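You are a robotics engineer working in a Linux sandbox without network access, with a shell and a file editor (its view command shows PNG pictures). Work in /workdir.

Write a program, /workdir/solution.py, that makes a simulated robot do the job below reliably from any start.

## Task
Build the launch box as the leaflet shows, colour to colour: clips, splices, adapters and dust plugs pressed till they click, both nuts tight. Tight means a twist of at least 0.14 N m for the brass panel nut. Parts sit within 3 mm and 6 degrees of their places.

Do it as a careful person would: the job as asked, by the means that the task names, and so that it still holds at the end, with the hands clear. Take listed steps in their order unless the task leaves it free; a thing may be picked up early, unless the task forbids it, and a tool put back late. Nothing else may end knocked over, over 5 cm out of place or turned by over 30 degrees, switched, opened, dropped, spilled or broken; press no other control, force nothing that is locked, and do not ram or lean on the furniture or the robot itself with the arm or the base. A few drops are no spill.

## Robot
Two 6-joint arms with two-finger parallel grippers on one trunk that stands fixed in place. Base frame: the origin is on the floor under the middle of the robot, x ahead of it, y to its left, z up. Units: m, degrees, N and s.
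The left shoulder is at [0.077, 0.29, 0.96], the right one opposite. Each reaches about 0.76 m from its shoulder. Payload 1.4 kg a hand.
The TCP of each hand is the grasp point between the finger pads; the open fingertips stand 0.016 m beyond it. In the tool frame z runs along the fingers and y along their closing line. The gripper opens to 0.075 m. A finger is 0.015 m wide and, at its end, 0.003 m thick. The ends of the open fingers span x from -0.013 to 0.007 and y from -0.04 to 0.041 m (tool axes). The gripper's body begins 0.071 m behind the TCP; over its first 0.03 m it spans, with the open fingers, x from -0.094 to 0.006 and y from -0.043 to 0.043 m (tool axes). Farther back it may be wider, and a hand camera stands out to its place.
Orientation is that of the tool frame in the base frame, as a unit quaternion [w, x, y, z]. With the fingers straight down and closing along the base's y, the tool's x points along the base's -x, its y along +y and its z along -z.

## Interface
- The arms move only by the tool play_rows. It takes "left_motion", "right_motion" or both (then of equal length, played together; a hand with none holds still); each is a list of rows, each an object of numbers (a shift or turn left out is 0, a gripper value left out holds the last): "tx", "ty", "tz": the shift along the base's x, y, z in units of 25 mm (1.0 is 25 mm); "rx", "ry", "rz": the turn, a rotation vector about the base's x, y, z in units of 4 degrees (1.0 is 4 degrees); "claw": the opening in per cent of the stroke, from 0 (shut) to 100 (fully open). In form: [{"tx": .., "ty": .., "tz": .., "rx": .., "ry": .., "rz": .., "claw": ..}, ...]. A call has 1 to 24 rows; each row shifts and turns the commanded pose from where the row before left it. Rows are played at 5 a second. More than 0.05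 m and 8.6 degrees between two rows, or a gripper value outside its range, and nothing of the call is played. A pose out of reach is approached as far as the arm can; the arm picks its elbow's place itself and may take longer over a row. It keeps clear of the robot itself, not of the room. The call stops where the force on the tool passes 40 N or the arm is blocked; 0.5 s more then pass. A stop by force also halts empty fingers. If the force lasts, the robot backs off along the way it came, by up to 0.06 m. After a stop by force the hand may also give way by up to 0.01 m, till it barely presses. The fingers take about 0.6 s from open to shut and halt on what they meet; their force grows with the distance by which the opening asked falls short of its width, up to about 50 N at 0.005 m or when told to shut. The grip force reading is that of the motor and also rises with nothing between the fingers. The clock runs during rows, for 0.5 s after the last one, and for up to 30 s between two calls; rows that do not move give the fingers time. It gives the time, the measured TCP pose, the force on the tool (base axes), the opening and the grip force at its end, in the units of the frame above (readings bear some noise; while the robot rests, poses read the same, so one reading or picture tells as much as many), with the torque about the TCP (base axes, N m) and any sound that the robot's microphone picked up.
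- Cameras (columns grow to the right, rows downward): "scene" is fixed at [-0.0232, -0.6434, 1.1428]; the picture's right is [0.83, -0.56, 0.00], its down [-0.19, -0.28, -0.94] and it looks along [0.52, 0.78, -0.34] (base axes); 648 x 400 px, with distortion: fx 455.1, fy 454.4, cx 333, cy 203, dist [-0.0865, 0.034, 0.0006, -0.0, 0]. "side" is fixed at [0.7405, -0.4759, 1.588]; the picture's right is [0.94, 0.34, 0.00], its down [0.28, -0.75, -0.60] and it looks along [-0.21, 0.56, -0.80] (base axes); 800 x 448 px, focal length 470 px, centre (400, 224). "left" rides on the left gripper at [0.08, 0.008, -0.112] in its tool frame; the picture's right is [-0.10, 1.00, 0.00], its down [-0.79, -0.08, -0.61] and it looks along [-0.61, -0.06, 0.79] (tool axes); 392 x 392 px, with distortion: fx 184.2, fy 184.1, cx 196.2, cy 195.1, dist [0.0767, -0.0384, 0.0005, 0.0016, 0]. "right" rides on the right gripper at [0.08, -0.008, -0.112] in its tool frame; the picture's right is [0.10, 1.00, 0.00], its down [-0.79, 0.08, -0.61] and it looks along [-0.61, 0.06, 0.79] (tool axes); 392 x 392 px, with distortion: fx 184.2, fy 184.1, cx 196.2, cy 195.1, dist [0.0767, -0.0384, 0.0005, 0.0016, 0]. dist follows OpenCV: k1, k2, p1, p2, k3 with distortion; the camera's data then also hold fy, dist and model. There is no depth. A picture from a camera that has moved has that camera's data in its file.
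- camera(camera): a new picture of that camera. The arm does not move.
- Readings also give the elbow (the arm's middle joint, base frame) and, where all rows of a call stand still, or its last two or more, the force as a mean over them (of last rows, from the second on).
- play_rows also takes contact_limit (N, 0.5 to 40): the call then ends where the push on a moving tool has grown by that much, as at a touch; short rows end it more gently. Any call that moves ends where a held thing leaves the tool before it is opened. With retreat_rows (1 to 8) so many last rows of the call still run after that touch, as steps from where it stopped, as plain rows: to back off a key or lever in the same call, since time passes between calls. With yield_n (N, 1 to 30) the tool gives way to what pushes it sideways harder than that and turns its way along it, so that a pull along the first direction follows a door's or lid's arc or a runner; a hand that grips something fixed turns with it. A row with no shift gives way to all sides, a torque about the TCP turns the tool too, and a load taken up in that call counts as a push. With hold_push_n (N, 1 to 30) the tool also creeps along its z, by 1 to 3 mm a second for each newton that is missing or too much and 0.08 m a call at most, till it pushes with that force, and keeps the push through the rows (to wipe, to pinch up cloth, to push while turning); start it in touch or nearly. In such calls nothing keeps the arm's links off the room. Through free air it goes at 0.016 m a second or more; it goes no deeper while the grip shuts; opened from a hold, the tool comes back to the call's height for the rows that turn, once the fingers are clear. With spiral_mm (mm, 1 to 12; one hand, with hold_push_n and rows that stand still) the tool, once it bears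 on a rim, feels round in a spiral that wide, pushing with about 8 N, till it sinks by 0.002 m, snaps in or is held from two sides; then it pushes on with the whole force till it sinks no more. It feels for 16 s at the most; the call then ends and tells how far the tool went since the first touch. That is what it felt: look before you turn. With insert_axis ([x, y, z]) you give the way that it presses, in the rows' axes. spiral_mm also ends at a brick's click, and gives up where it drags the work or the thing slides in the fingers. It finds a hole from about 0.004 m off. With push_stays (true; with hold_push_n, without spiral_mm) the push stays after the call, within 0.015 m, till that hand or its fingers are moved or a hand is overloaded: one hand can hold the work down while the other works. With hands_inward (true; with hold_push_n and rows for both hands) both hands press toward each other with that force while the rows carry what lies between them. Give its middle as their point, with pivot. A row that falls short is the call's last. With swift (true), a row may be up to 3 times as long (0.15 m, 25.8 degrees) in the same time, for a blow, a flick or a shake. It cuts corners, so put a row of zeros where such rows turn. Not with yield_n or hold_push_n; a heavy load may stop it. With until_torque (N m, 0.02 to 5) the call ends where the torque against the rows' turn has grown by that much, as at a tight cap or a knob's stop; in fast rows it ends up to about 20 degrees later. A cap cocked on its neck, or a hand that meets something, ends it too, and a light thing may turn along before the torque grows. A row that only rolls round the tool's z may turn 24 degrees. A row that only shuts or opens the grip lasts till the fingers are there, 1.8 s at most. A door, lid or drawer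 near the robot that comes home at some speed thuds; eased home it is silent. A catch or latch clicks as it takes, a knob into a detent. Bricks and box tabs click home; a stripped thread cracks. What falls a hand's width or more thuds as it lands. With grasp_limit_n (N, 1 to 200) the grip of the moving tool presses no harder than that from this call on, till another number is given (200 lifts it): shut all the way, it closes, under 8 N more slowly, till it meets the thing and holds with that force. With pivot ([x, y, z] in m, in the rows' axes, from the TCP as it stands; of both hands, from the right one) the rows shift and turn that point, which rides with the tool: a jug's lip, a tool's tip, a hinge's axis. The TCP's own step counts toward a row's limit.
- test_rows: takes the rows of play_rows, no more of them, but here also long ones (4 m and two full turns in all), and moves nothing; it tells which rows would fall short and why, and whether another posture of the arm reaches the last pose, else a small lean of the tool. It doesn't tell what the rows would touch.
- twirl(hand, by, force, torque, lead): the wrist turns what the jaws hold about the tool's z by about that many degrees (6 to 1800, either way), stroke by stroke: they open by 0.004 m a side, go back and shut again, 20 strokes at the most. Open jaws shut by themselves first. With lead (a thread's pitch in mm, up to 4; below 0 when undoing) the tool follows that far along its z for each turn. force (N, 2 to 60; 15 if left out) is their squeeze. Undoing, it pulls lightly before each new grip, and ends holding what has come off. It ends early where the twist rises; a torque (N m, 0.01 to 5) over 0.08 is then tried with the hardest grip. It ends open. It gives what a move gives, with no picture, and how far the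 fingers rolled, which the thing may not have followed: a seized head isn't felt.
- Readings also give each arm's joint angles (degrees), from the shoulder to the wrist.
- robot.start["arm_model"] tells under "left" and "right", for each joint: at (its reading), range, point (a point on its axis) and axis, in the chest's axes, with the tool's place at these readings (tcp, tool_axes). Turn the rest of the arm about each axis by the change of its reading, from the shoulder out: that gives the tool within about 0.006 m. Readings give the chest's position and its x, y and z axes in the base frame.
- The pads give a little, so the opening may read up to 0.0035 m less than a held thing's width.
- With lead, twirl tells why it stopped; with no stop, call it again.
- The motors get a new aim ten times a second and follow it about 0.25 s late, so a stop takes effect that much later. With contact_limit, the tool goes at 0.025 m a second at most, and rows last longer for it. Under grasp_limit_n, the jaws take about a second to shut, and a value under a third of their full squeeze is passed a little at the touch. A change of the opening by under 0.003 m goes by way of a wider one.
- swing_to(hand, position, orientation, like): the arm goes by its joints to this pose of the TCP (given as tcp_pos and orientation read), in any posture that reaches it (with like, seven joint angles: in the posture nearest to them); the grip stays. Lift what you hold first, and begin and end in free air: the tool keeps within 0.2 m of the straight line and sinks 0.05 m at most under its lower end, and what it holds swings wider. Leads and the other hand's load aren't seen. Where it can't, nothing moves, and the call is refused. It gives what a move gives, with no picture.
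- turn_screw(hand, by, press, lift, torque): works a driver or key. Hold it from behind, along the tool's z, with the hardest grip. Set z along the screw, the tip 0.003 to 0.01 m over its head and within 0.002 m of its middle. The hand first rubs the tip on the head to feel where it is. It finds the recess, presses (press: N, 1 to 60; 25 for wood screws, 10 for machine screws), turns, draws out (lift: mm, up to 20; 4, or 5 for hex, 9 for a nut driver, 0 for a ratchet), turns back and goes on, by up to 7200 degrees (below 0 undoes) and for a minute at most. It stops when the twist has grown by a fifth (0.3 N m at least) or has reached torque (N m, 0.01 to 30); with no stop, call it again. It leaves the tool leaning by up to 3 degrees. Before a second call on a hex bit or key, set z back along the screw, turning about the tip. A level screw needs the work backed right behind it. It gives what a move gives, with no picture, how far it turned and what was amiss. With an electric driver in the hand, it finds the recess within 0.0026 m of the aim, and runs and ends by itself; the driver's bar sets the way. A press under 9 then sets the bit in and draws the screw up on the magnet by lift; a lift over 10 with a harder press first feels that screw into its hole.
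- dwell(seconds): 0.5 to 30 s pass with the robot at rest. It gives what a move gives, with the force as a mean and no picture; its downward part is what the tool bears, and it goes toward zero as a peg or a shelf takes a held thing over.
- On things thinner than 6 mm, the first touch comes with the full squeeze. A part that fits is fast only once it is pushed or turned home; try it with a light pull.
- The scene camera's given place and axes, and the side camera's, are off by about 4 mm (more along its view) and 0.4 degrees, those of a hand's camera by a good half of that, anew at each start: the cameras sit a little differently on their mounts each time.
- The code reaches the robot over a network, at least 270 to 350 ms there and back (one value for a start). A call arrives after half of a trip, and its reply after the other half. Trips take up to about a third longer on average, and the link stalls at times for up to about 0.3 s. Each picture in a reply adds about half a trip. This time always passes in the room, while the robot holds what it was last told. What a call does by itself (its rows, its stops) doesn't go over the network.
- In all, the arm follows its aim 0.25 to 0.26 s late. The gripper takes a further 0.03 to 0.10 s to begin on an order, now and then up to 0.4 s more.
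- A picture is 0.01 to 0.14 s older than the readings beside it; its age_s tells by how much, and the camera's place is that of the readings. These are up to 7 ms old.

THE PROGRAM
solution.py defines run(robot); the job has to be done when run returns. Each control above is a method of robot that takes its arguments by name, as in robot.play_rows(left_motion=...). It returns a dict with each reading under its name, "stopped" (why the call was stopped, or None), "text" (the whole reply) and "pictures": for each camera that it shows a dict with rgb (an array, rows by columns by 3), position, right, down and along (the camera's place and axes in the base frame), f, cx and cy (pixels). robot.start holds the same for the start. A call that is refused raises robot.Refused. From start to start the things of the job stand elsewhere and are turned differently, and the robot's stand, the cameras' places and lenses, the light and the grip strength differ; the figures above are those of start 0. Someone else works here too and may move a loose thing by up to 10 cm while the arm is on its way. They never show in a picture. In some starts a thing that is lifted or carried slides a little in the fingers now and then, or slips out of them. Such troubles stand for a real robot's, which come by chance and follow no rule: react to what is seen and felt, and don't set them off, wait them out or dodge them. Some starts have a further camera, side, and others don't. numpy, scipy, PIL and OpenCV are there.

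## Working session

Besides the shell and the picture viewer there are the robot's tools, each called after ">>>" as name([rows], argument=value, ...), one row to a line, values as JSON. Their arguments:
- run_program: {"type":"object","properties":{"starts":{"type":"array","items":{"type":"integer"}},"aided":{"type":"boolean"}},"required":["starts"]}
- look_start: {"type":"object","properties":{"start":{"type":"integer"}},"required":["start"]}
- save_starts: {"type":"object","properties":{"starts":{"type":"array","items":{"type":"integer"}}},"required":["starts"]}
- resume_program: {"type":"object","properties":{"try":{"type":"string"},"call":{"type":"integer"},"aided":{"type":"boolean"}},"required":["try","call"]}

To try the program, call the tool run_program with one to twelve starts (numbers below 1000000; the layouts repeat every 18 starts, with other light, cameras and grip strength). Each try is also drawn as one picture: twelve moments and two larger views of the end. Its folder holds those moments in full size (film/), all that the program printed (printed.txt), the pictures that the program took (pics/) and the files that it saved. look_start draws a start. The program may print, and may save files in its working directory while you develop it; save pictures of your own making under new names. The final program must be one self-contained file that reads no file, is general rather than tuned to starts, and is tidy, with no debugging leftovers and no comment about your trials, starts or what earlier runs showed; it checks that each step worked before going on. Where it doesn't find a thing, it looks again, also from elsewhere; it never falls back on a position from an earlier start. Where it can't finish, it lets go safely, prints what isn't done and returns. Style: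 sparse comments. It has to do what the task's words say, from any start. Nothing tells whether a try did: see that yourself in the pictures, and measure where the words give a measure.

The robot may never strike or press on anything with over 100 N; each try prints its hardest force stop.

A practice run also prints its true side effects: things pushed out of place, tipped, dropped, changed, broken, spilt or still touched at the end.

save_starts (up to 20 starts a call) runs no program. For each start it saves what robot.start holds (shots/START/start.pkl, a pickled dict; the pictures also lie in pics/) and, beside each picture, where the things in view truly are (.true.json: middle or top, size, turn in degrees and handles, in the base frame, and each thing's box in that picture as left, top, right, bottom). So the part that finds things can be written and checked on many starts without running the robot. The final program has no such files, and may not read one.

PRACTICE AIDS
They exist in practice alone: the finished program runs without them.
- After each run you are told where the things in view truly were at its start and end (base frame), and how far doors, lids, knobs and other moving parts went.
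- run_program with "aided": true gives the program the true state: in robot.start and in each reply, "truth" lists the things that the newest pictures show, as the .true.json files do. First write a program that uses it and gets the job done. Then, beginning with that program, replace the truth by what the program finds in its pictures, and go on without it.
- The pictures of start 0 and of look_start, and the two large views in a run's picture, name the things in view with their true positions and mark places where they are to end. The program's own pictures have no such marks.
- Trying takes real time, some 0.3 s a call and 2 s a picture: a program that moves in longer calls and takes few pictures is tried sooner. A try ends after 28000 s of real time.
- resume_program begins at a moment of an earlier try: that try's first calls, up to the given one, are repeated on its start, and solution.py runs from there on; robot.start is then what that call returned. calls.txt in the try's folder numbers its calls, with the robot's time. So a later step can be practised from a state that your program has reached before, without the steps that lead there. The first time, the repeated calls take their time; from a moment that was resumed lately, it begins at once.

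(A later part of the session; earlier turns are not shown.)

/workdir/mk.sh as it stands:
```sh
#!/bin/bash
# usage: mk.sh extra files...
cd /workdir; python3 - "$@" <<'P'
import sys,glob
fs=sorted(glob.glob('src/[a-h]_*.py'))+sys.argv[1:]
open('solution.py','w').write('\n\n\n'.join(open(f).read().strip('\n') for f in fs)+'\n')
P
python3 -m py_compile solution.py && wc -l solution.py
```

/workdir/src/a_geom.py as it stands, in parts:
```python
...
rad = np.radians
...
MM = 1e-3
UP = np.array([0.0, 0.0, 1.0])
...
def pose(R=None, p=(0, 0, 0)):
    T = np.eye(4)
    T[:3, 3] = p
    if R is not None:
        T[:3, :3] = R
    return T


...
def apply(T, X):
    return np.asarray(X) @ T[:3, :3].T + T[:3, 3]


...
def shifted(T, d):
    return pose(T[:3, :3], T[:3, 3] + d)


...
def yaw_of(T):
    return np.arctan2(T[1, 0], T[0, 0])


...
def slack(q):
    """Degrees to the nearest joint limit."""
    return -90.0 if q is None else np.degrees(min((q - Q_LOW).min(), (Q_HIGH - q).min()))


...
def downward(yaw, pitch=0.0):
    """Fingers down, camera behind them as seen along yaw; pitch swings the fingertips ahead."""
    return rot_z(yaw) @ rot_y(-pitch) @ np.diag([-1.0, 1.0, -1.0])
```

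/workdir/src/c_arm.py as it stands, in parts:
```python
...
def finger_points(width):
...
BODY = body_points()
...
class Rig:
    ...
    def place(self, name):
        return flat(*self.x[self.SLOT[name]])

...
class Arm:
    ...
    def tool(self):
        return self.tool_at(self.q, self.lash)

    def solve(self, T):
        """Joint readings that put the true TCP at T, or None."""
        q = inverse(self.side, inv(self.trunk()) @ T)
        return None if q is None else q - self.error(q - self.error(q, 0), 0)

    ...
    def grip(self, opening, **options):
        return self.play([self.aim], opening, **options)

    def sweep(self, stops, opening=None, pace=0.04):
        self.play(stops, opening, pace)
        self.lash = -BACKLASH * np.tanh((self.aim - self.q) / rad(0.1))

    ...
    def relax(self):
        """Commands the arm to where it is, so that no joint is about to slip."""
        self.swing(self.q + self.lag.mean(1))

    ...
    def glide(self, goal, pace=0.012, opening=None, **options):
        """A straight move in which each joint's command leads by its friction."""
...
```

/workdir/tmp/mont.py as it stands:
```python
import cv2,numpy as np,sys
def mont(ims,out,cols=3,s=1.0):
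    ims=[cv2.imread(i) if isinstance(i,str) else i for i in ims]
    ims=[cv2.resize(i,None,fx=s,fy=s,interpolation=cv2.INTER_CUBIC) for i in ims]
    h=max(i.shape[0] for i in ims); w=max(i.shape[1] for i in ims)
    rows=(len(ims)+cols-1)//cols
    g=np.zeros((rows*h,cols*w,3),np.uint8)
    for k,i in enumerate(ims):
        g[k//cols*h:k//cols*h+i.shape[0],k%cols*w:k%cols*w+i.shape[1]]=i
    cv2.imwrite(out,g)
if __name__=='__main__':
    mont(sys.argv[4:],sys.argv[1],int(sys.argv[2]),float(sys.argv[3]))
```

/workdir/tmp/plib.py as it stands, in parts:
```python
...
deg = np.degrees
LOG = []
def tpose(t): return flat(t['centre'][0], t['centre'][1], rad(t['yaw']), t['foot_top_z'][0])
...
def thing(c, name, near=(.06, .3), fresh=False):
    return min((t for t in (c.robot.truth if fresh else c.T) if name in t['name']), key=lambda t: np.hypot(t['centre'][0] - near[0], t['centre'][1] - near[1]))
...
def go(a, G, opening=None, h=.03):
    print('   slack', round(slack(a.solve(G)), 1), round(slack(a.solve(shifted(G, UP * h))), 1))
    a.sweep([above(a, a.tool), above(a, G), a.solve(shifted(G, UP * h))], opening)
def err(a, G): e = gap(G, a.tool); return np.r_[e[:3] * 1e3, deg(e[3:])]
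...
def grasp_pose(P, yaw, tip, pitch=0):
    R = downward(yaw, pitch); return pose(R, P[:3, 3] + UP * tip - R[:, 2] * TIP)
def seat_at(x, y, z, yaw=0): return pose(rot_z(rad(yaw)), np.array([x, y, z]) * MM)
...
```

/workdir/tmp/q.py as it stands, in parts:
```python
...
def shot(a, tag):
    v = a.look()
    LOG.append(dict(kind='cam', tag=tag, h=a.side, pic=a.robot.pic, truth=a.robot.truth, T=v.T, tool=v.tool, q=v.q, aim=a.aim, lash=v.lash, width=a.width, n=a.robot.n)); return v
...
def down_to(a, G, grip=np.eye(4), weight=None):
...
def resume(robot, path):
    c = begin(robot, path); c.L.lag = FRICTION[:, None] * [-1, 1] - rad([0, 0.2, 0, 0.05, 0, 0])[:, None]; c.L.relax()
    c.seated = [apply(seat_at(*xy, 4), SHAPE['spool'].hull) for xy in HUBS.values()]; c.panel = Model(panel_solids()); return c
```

View /workdir/runs/021_start15/film.png

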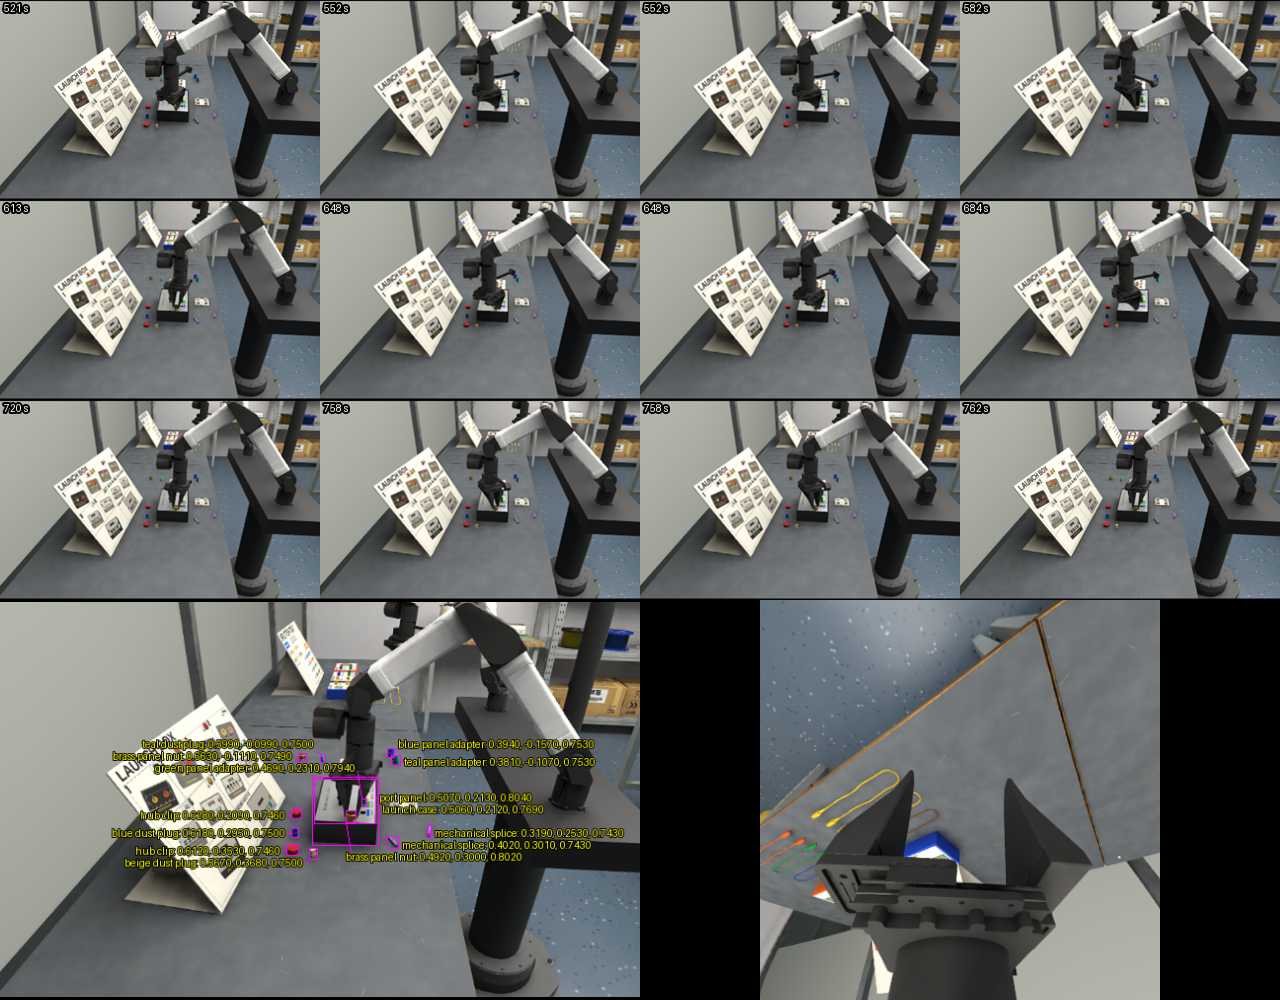

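```bash
cd /workdir; ls shots shots/15 shots/15/pics; cat tmp/truth.py; cat tmp/lay.py; cat tmp/show.py; ls runs
```

```text
shots:
0
1
10
11
12
13
14
15
16
17
2
3
4
5
6
7
8
9

shots/15:
pics
start.pkl

shots/15/pics:
000_left.json
000_left.png
000_left.true.json
000_right.json
000_right.png
000_right.true.json
000_scene.json
000_scene.png
000_scene.true.json
000_side.json
000_side.png
000_side.true.json
import json,glob,sys
def truth(s):
    out=[]
    for f in sorted(glob.glob(f'/workdir/shots/{s}/pics/*.true.json')):
        for t in json.load(open(f))['things']:
            if not any(o['name']==t['name'] and o['centre']==t['centre'] for o in out): out.append(t)
    return out
if __name__=='__main__':
    for s in range(18):
        T=truth(s)
        print('START',s,len(T))
        for t in sorted(T,key=lambda t:t['name']):
            print('   ',t['name'],t['centre'],t['size'],t['yaw'],t['tilt'],{k:v for k,v in t.items() if k not in('name','centre','size','yaw','tilt','box','foot_top_z')})
import sys,numpy as np,cv2
from truth import truth
from mont import mont
col={'launch case':(30,30,30),'port':(190,190,190),'yellow':(0,210,240),'orange':(0,110,240),'hub':(30,30,220),'mechanical':(200,90,150),'brass':(40,140,180),'blue':(220,60,30),'green':(50,160,40),'beige':(150,200,230)}
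ims=[]
S=330
for s in range(18):
    im=np.full((175,380,3),120,np.uint8)
    px=lambda p:np.int32(np.c_[(.68-p[:,1])*S,(.79-p[:,0])*S])
    for y in(.3,-.3):
        cv2.circle(im,tuple(px(np.array([[.06,y]]))[0].tolist()),int(.5*S),(160,160,160),1)
    for t in truth(s):
        c=col.get(t['name']) or col[t['name'].split()[0]]; a=np.radians(t['yaw']); R=np.array([[np.cos(a),-np.sin(a)],[np.sin(a),np.cos(a)]])
        P=np.array([[1,1],[1,-1],[-1,-1],[-1,1]])*t['size'][:2]/2
        if any(k in t['name'] for k in('spool','clip','nut')): b=np.arange(16)*np.pi/8; P=np.c_[np.cos(b),np.sin(b)]*t['size'][0]/2
        P=px(P@R.T+t['centre'][:2]); cv2.fillPoly(im,[P],c)
        if t['name'] in('launch case','port panel'): cv2.line(im,tuple(P[1].tolist()),tuple(P[2].tolist()),(0,255,255),1)
    cv2.putText(im,str(s),(360,14),0,.45,(255,255,255),1); im[-1]=0; im[:,-1]=0; ims.append(im)
mont(ims,'a.png',4)
import pickle,sys,cv2,numpy as np
sys.path.insert(0,'/workdir/tmp')
from mont import mont
run,tag,cols,s=sys.argv[1],sys.argv[2],int(sys.argv[3]),float(sys.argv[4])
L=pickle.load(open(f'/workdir/runs/{run}/log.pkl','rb'))
C=[(i,l) for i,l in enumerate(L) if l['kind']=='cam' and any(t in l['tag'] for t in tag.split(','))]
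if len(sys.argv)>5: C=[C[int(k)] for k in sys.argv[5].split(',')]
crop=[int(v) for v in sys.argv[6].split(',')] if len(sys.argv)>6 else [0,0,392,300]
ims=[]
for i,l in C:
    im=cv2.resize(np.ascontiguousarray(l['pic']['rgb'][crop[1]:crop[3],crop[0]:crop[2],::-1]),None,fx=s,fy=s,interpolation=cv2.INTER_CUBIC)
    cv2.putText(im,f"{i} {l['tag']}",(3,14),0,.5,(255,255,255),1); ims.append(im)
mont(ims,'/workdir/tmp/a.png',cols)
002_start1
003_start0
004_start0
004_start11
004_start5
005_start0
005_start12
005_start13
005_start17
005_start3
005_start9
006_start0
006_start15
007_start15
008_start15
009_start15
010_start15
011_start12
011_start9
012_start9
013_start12
014_start12
015_start12
016_start9
017_start15
018_start15
019_start15
020_start15
021_start15
```

```bash
cd /workdir
cd tmp; python3 lay.py; cat mont.py; python3 - <<'E'
import cv2,os
from mont import mont
ims=[]
for s in range(18):
    f=f'/workdir/shots/{s}/pics/000_side.png'
    print(s,os.path.exists(f),end='; ')
    if os.path.exists(f):
        im=cv2.imread(f); cv2.putText(im,str(s),(5,30),0,1,(0,255,255),2); ims.append(cv2.resize(im,None,fx=.5,fy=.5,interpolation=cv2.INTER_AREA))
mont(ims,'b.png',4)
E
```

```text
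import cv2,numpy as np,sys
def mont(ims,out,cols=3,s=1.0):
    ims=[cv2.imread(i) if isinstance(i,str) else i for i in ims]
    ims=[cv2.resize(i,None,fx=s,fy=s,interpolation=cv2.INTER_CUBIC) for i in ims]
    h=max(i.shape[0] for i in ims); w=max(i.shape[1] for i in ims)
    rows=(len(ims)+cols-1)//cols
    g=np.zeros((rows*h,cols*w,3),np.uint8)
    for k,i in enumerate(ims):
        g[k//cols*h:k//cols*h+i.shape[0],k%cols*w:k%cols*w+i.shape[1]]=i
    cv2.imwrite(out,g)
if __name__=='__main__':
    mont(sys.argv[4:],sys.argv[1],int(sys.argv[2]),float(sys.argv[3]))
0 True; 1 True; 2 True; 3 True; 4 True; 5 True; 6 True; 7 True; 8 True; 9 True; 10 True; 11 True; 12 True; 13 True; 14 True; 15 True; 16 True; 17 True; 
```

View /workdir/tmp/a.png

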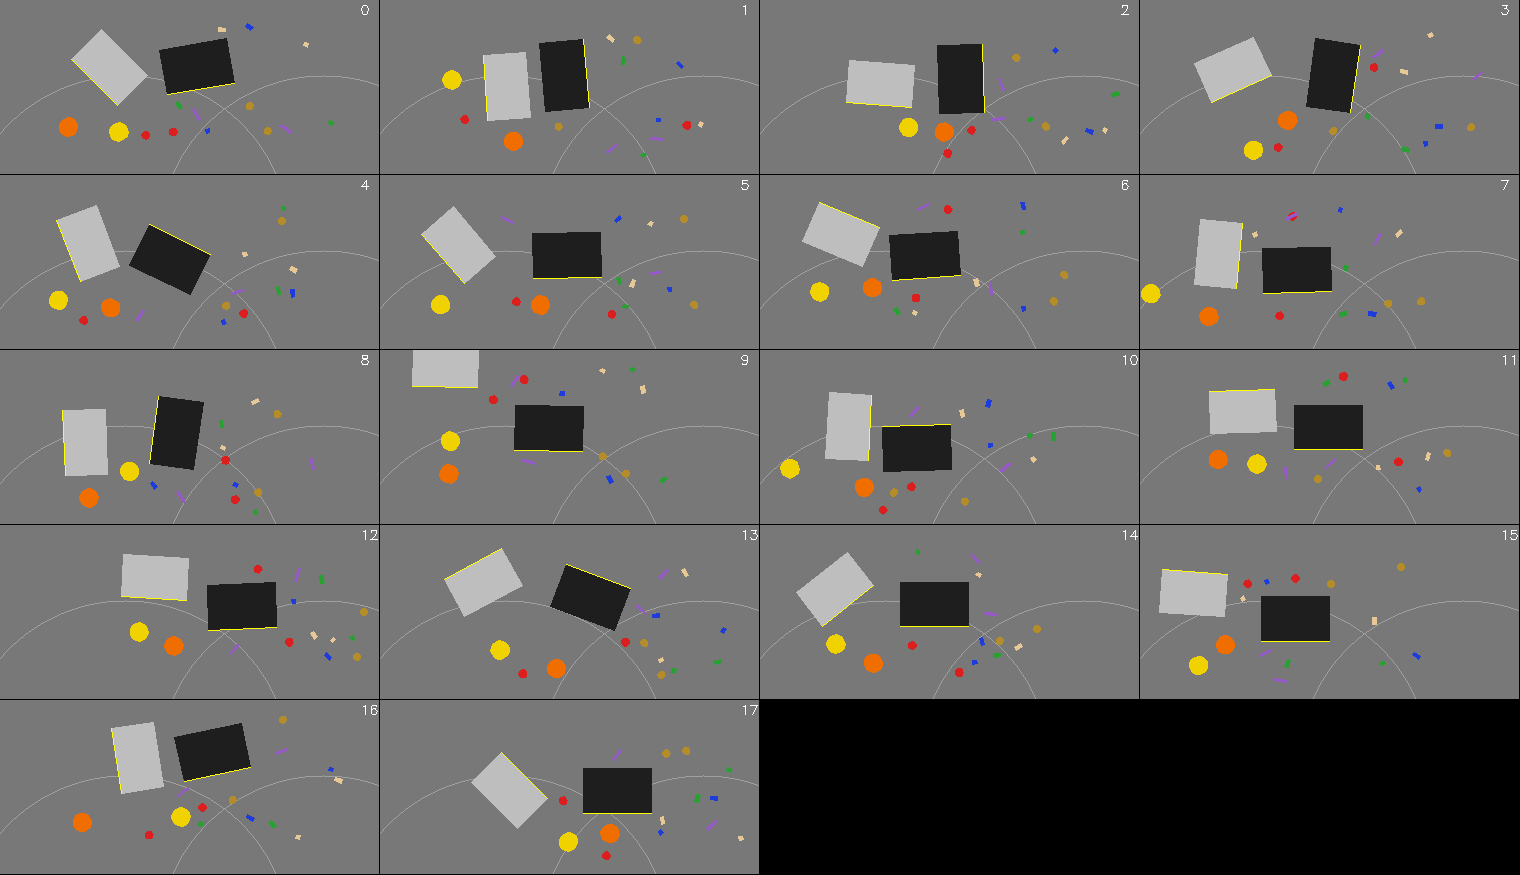

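View /workdir/tmp/b.png

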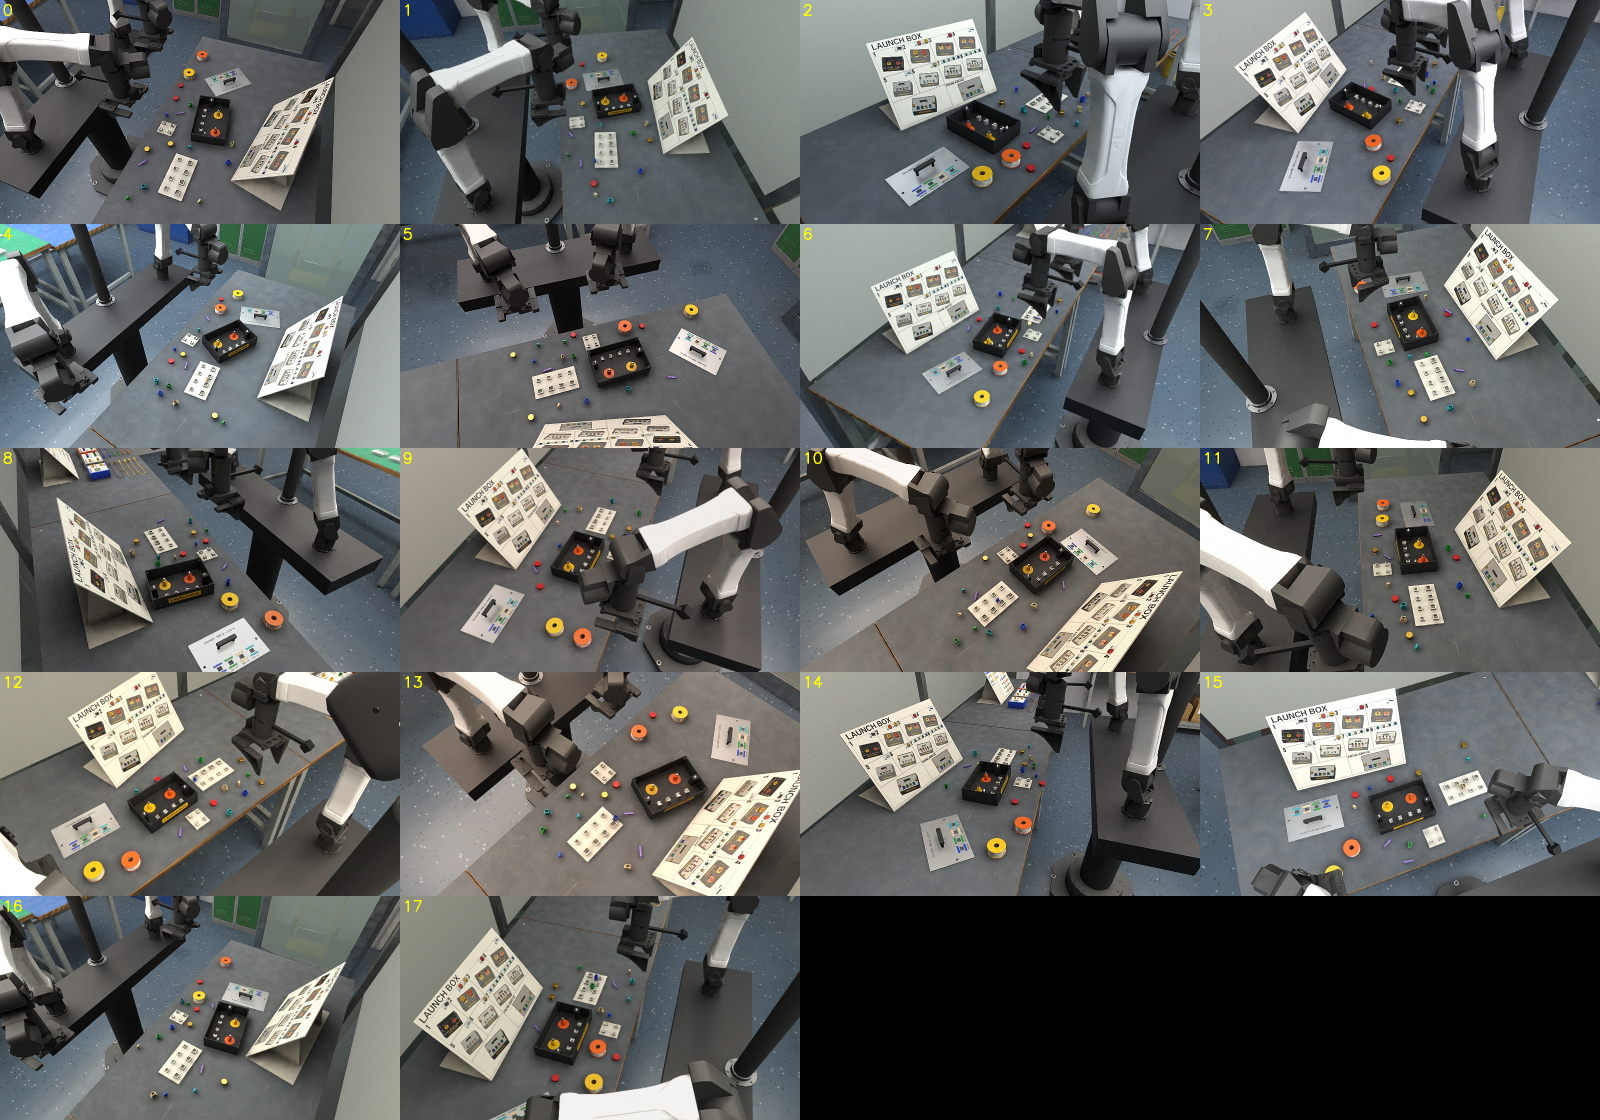

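```bash
cd /workdir; cat > tmp/p10.py <<'E'
def run(robot):
    c = resume(robot, '/workdir/runs/010_start15/cal.pkl'); L, rig = c.L, c.rig; c.seated = []
    def low(T, pts): return apply(T, pts)[:, 2].min() * 1e3 - 740
    cam = np.array([[.08, .008, -.112]])
    try:
        for xy, yaw, pitches in (((.58, .66), 0, (30, 48, 56, 64)), ((.40, .60), -90, (-34, -42, -50))):
            for p in pitches:
                R = downward(rad(yaw), rad(p)); G = pose(R, [*xy, .8]); F = finger_points(.02); G = shifted(G, -UP * low(G, F[F[:, 2] > .015]) * MM)
                if slack(L.solve(G)) < 2: print('no', p); continue
                L.sweep([L.solve(shifted(L.tool, UP * .04)) if L.tool[2, 3] < .82 else L.q, L.solve(shifted(G, UP * .09)), L.solve(shifted(G, UP * .045))], .02); o = []
                for h in (.03, .02, .012, .005, -.003, -.010):
                    L.glide(shifted(G, UP * h)); o.append('%.0f>%.1f(%.0f)' % (h * 1e3, low(L.tool, F[F[:, 2] > .015]), L.force[2]))
                    if low(L.tool, F[F[:, 2] > .015]) - h * 1e3 > 8: break
                print('pitch', p, *o, 'cam %.1f body %.1f finger %.1f' % (low(L.tool, cam), low(L.tool, BODY[:98]), low(L.tool, F)), 'tilt %.1f' % deg(np.arccos(-L.tool[2, 2])))
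                L.relax(); L.glide(shifted(L.tool, UP * .04))
        for at, yaws, pitch in (((0, -66.5), (0, 180), 0), ((-101.5, 14), (90, -90), 25)):
            v = shot(L, 'x'); C = tpose(thing(c, 'launch case', fresh=True)) if any('case' in t['name'] for t in c.robot.truth) else rig.place('case')
            G = max((grasp_pose(C @ seat_at(*at, 0), yaw_of(C) + rad(y), .032, rad(pitch)) for y in yaws), key=lambda G: slack(L.solve(G)))
            go(L, G, .022, .04); down_to(L, G); L.relax(); L.grip(0, grasp_limit_n=200); print('grip', L.width, L.reply['left_grip_force'], L.force); T0 = L.tool
            for h in (.015, .03, .05):
                L.glide(shifted(T0, UP * h)); shot(L, 'lift'); t = thing(c, 'launch case', fresh=True); print('lift', h, err(L, T0), L.force, L.width, t['centre'], t['foot_top_z'], t['yaw'], t['tilt'])
            L.glide(shifted(T0, UP * .015)); L.glide(T0); print('down', err(L, T0), L.force); L.relax(); L.grip(.022); L.glide(shifted(L.tool, UP * .05))
    finally:
        pickle.dump(LOG, open('log.pkl', 'wb'))
E
./mk.sh tmp/plib.py tmp/q.py tmp/p10.py
```

```text
1098 solution.py
```

>>> resume_program(try="010_start15", call=21, aided=true)

```text
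start 15: the program ran to its end; ended at 126 s after 63 calls; force stops 0; side effects: none; picture: runs/022_start15/film.png
truly, at the start (base frame, m): launch case middle [0.505, 0.21, 0.769], turned -90.0 degrees; yellow launch spool middle [0.364, 0.502, 0.753], turned 94.0 degrees; orange launch spool middle [0.427, 0.421, 0.753], turned -104.0 degrees; port panel middle [0.583, 0.519, 0.754], turned 86.0 degrees; hub clip middle [0.612, 0.353, 0.746], turned 66.0 degrees; hub clip middle [0.628, 0.209, 0.746], turned 122.0 degrees; mechanical splice middle [0.319, 0.253, 0.743], turned -99.0 degrees; mechanical splice middle [0.402, 0.301, 0.743], turned 118.0 degrees; brass panel nut middle [0.663, -0.111, 0.749], turned 24.0 degrees; brass panel nut middle [0.611, 0.102, 0.749], turned -66.0 degrees; blue panel adapter middle [0.394, -0.157, 0.753], turned -127.0 degrees; blue dust plug middle [0.618, 0.295, 0.75], turned 28.0 degrees; green panel adapter middle [0.37, 0.232, 0.753], turned -18.0 degrees; green dust plug middle [0.372, -0.055, 0.75], turned 126.0 degrees; beige panel adapter middle [0.5, -0.031, 0.759], turned 1.0 degrees; beige dust plug middle [0.567, 0.368, 0.75], turned -141.0 degrees
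truly, at the end (base frame, m): launch case middle [0.485, 0.217, 0.769], turned -90.0 degrees; yellow launch spool middle [0.364, 0.502, 0.753], turned 94.0 degrees; orange launch spool middle [0.427, 0.421, 0.753], turned -104.0 degrees; port panel middle [0.583, 0.519, 0.754], turned 86.0 degrees; hub clip middle [0.612, 0.353, 0.746], turned 66.0 degrees; hub clip middle [0.628, 0.209, 0.746], turned 122.0 degrees; mechanical splice middle [0.319, 0.253, 0.743], turned -99.0 degrees; mechanical splice middle [0.402, 0.301, 0.743], turned 118.0 degrees; brass panel nut middle [0.663, -0.111, 0.749], turned 24.0 degrees; brass panel nut middle [0.611, 0.102, 0.749], turned -66.0 degrees; blue panel adapter middle [0.394, -0.157, 0.753], turned -127.0 degrees; blue dust plug middle [0.618, 0.295, 0.75], turned 28.0 degrees; green panel adapter middle [0.37, 0.232, 0.753], turned -18.0 degrees; green dust plug middle [0.372, -0.055, 0.75], turned 126.0 degrees; beige panel adapter middle [0.5, -0.031, 0.759], turned 1.0 degrees; beige dust plug middle [0.567, 0.368, 0.75], turned -141.0 degrees
no 30
pitch 48 30>25.2(3) 20>22.8(2) 12>16.0(3) 5>5.6(2) -3>-1.2(2) -10>-2.4(4) cam 28.1 body 46.6 finger -2.4 tilt 47.9
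pitch 56 30>25.8(3) 20>13.5(2) 12>8.1(2) 5>3.2(2) -3>-0.3(5) -10>-0.4(8) cam 8.7 body 39.8 finger -0.4 tilt 56.3
pitch 64 30>23.6(2) 20>23.9(6) 12>23.7(8) cam 11.4 body 53.9 finger 23.7 tilt 64.7
no -34
no -42
no -50
   slack 47.4 39.8
   down: first miss [ 1.61 -0.64] gap 1.5 dips 1 end [ 0.02  1.59 -2.82  0.14  0.31  0.02]
grip 0.0029 50.0 [-1.8 -0.1 -0.6]
lift 0.015 [-6.25  1.45  8.92  0.05  0.95 -0.28] [ 4.7 -1.6 -4.8] 0.0029 [0.498, 0.211, 0.775] [0.744, 0.807] -90.0 2
lift 0.03 [-8.42  0.77 23.66 -0.03  1.95  0.02] [ 3.3 -0.3 -6.2] 0.0029 [0.495, 0.211, 0.789] [0.756, 0.822] -90.0 3
lift 0.05 [-7.14 -0.33 44.29 -0.46  1.55  0.06] [-0.1  0.5 -5.8] 0.0029 [0.497, 0.209, 0.81] [0.777, 0.843] -90.0 2
down [-9.82 -0.04  4.62  0.11  2.48 -0.08] [-3.3  2.1  6.8]
   slack 62.7 65.8
   down: first miss [ 1.81 -1.16] gap 4.8 dips 1 end [ 0.03 -1.5  -0.81  0.29  0.15 -0.06]
grip 0.0029 49.9 [ 0.7 -0.1  1.6]
lift 0.015 [-5.23  3.46  9.65  1.12  0.78  0.43] [ 7.9 -0.6 -6.9] 0.0029 [0.486, 0.214, 0.774] [0.74, 0.809] -89.0 2
lift 0.03 [-6.75  3.49 24.44  1.15  1.59  0.32] [ 1.3 -0.2 -6.4] 0.0029 [0.485, 0.214, 0.789] [0.754, 0.824] -89.0 3
lift 0.05 [-5.27  5.21 45.41  1.72  1.18  0.5 ] [-0.9  0.2 -6.1] 0.0029 [0.486, 0.215, 0.809] [0.773, 0.845] -89.0 3
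down [-5.38  4.68  1.26  0.13  1.56  0.38] [-2.3  2.6  4.2]
```

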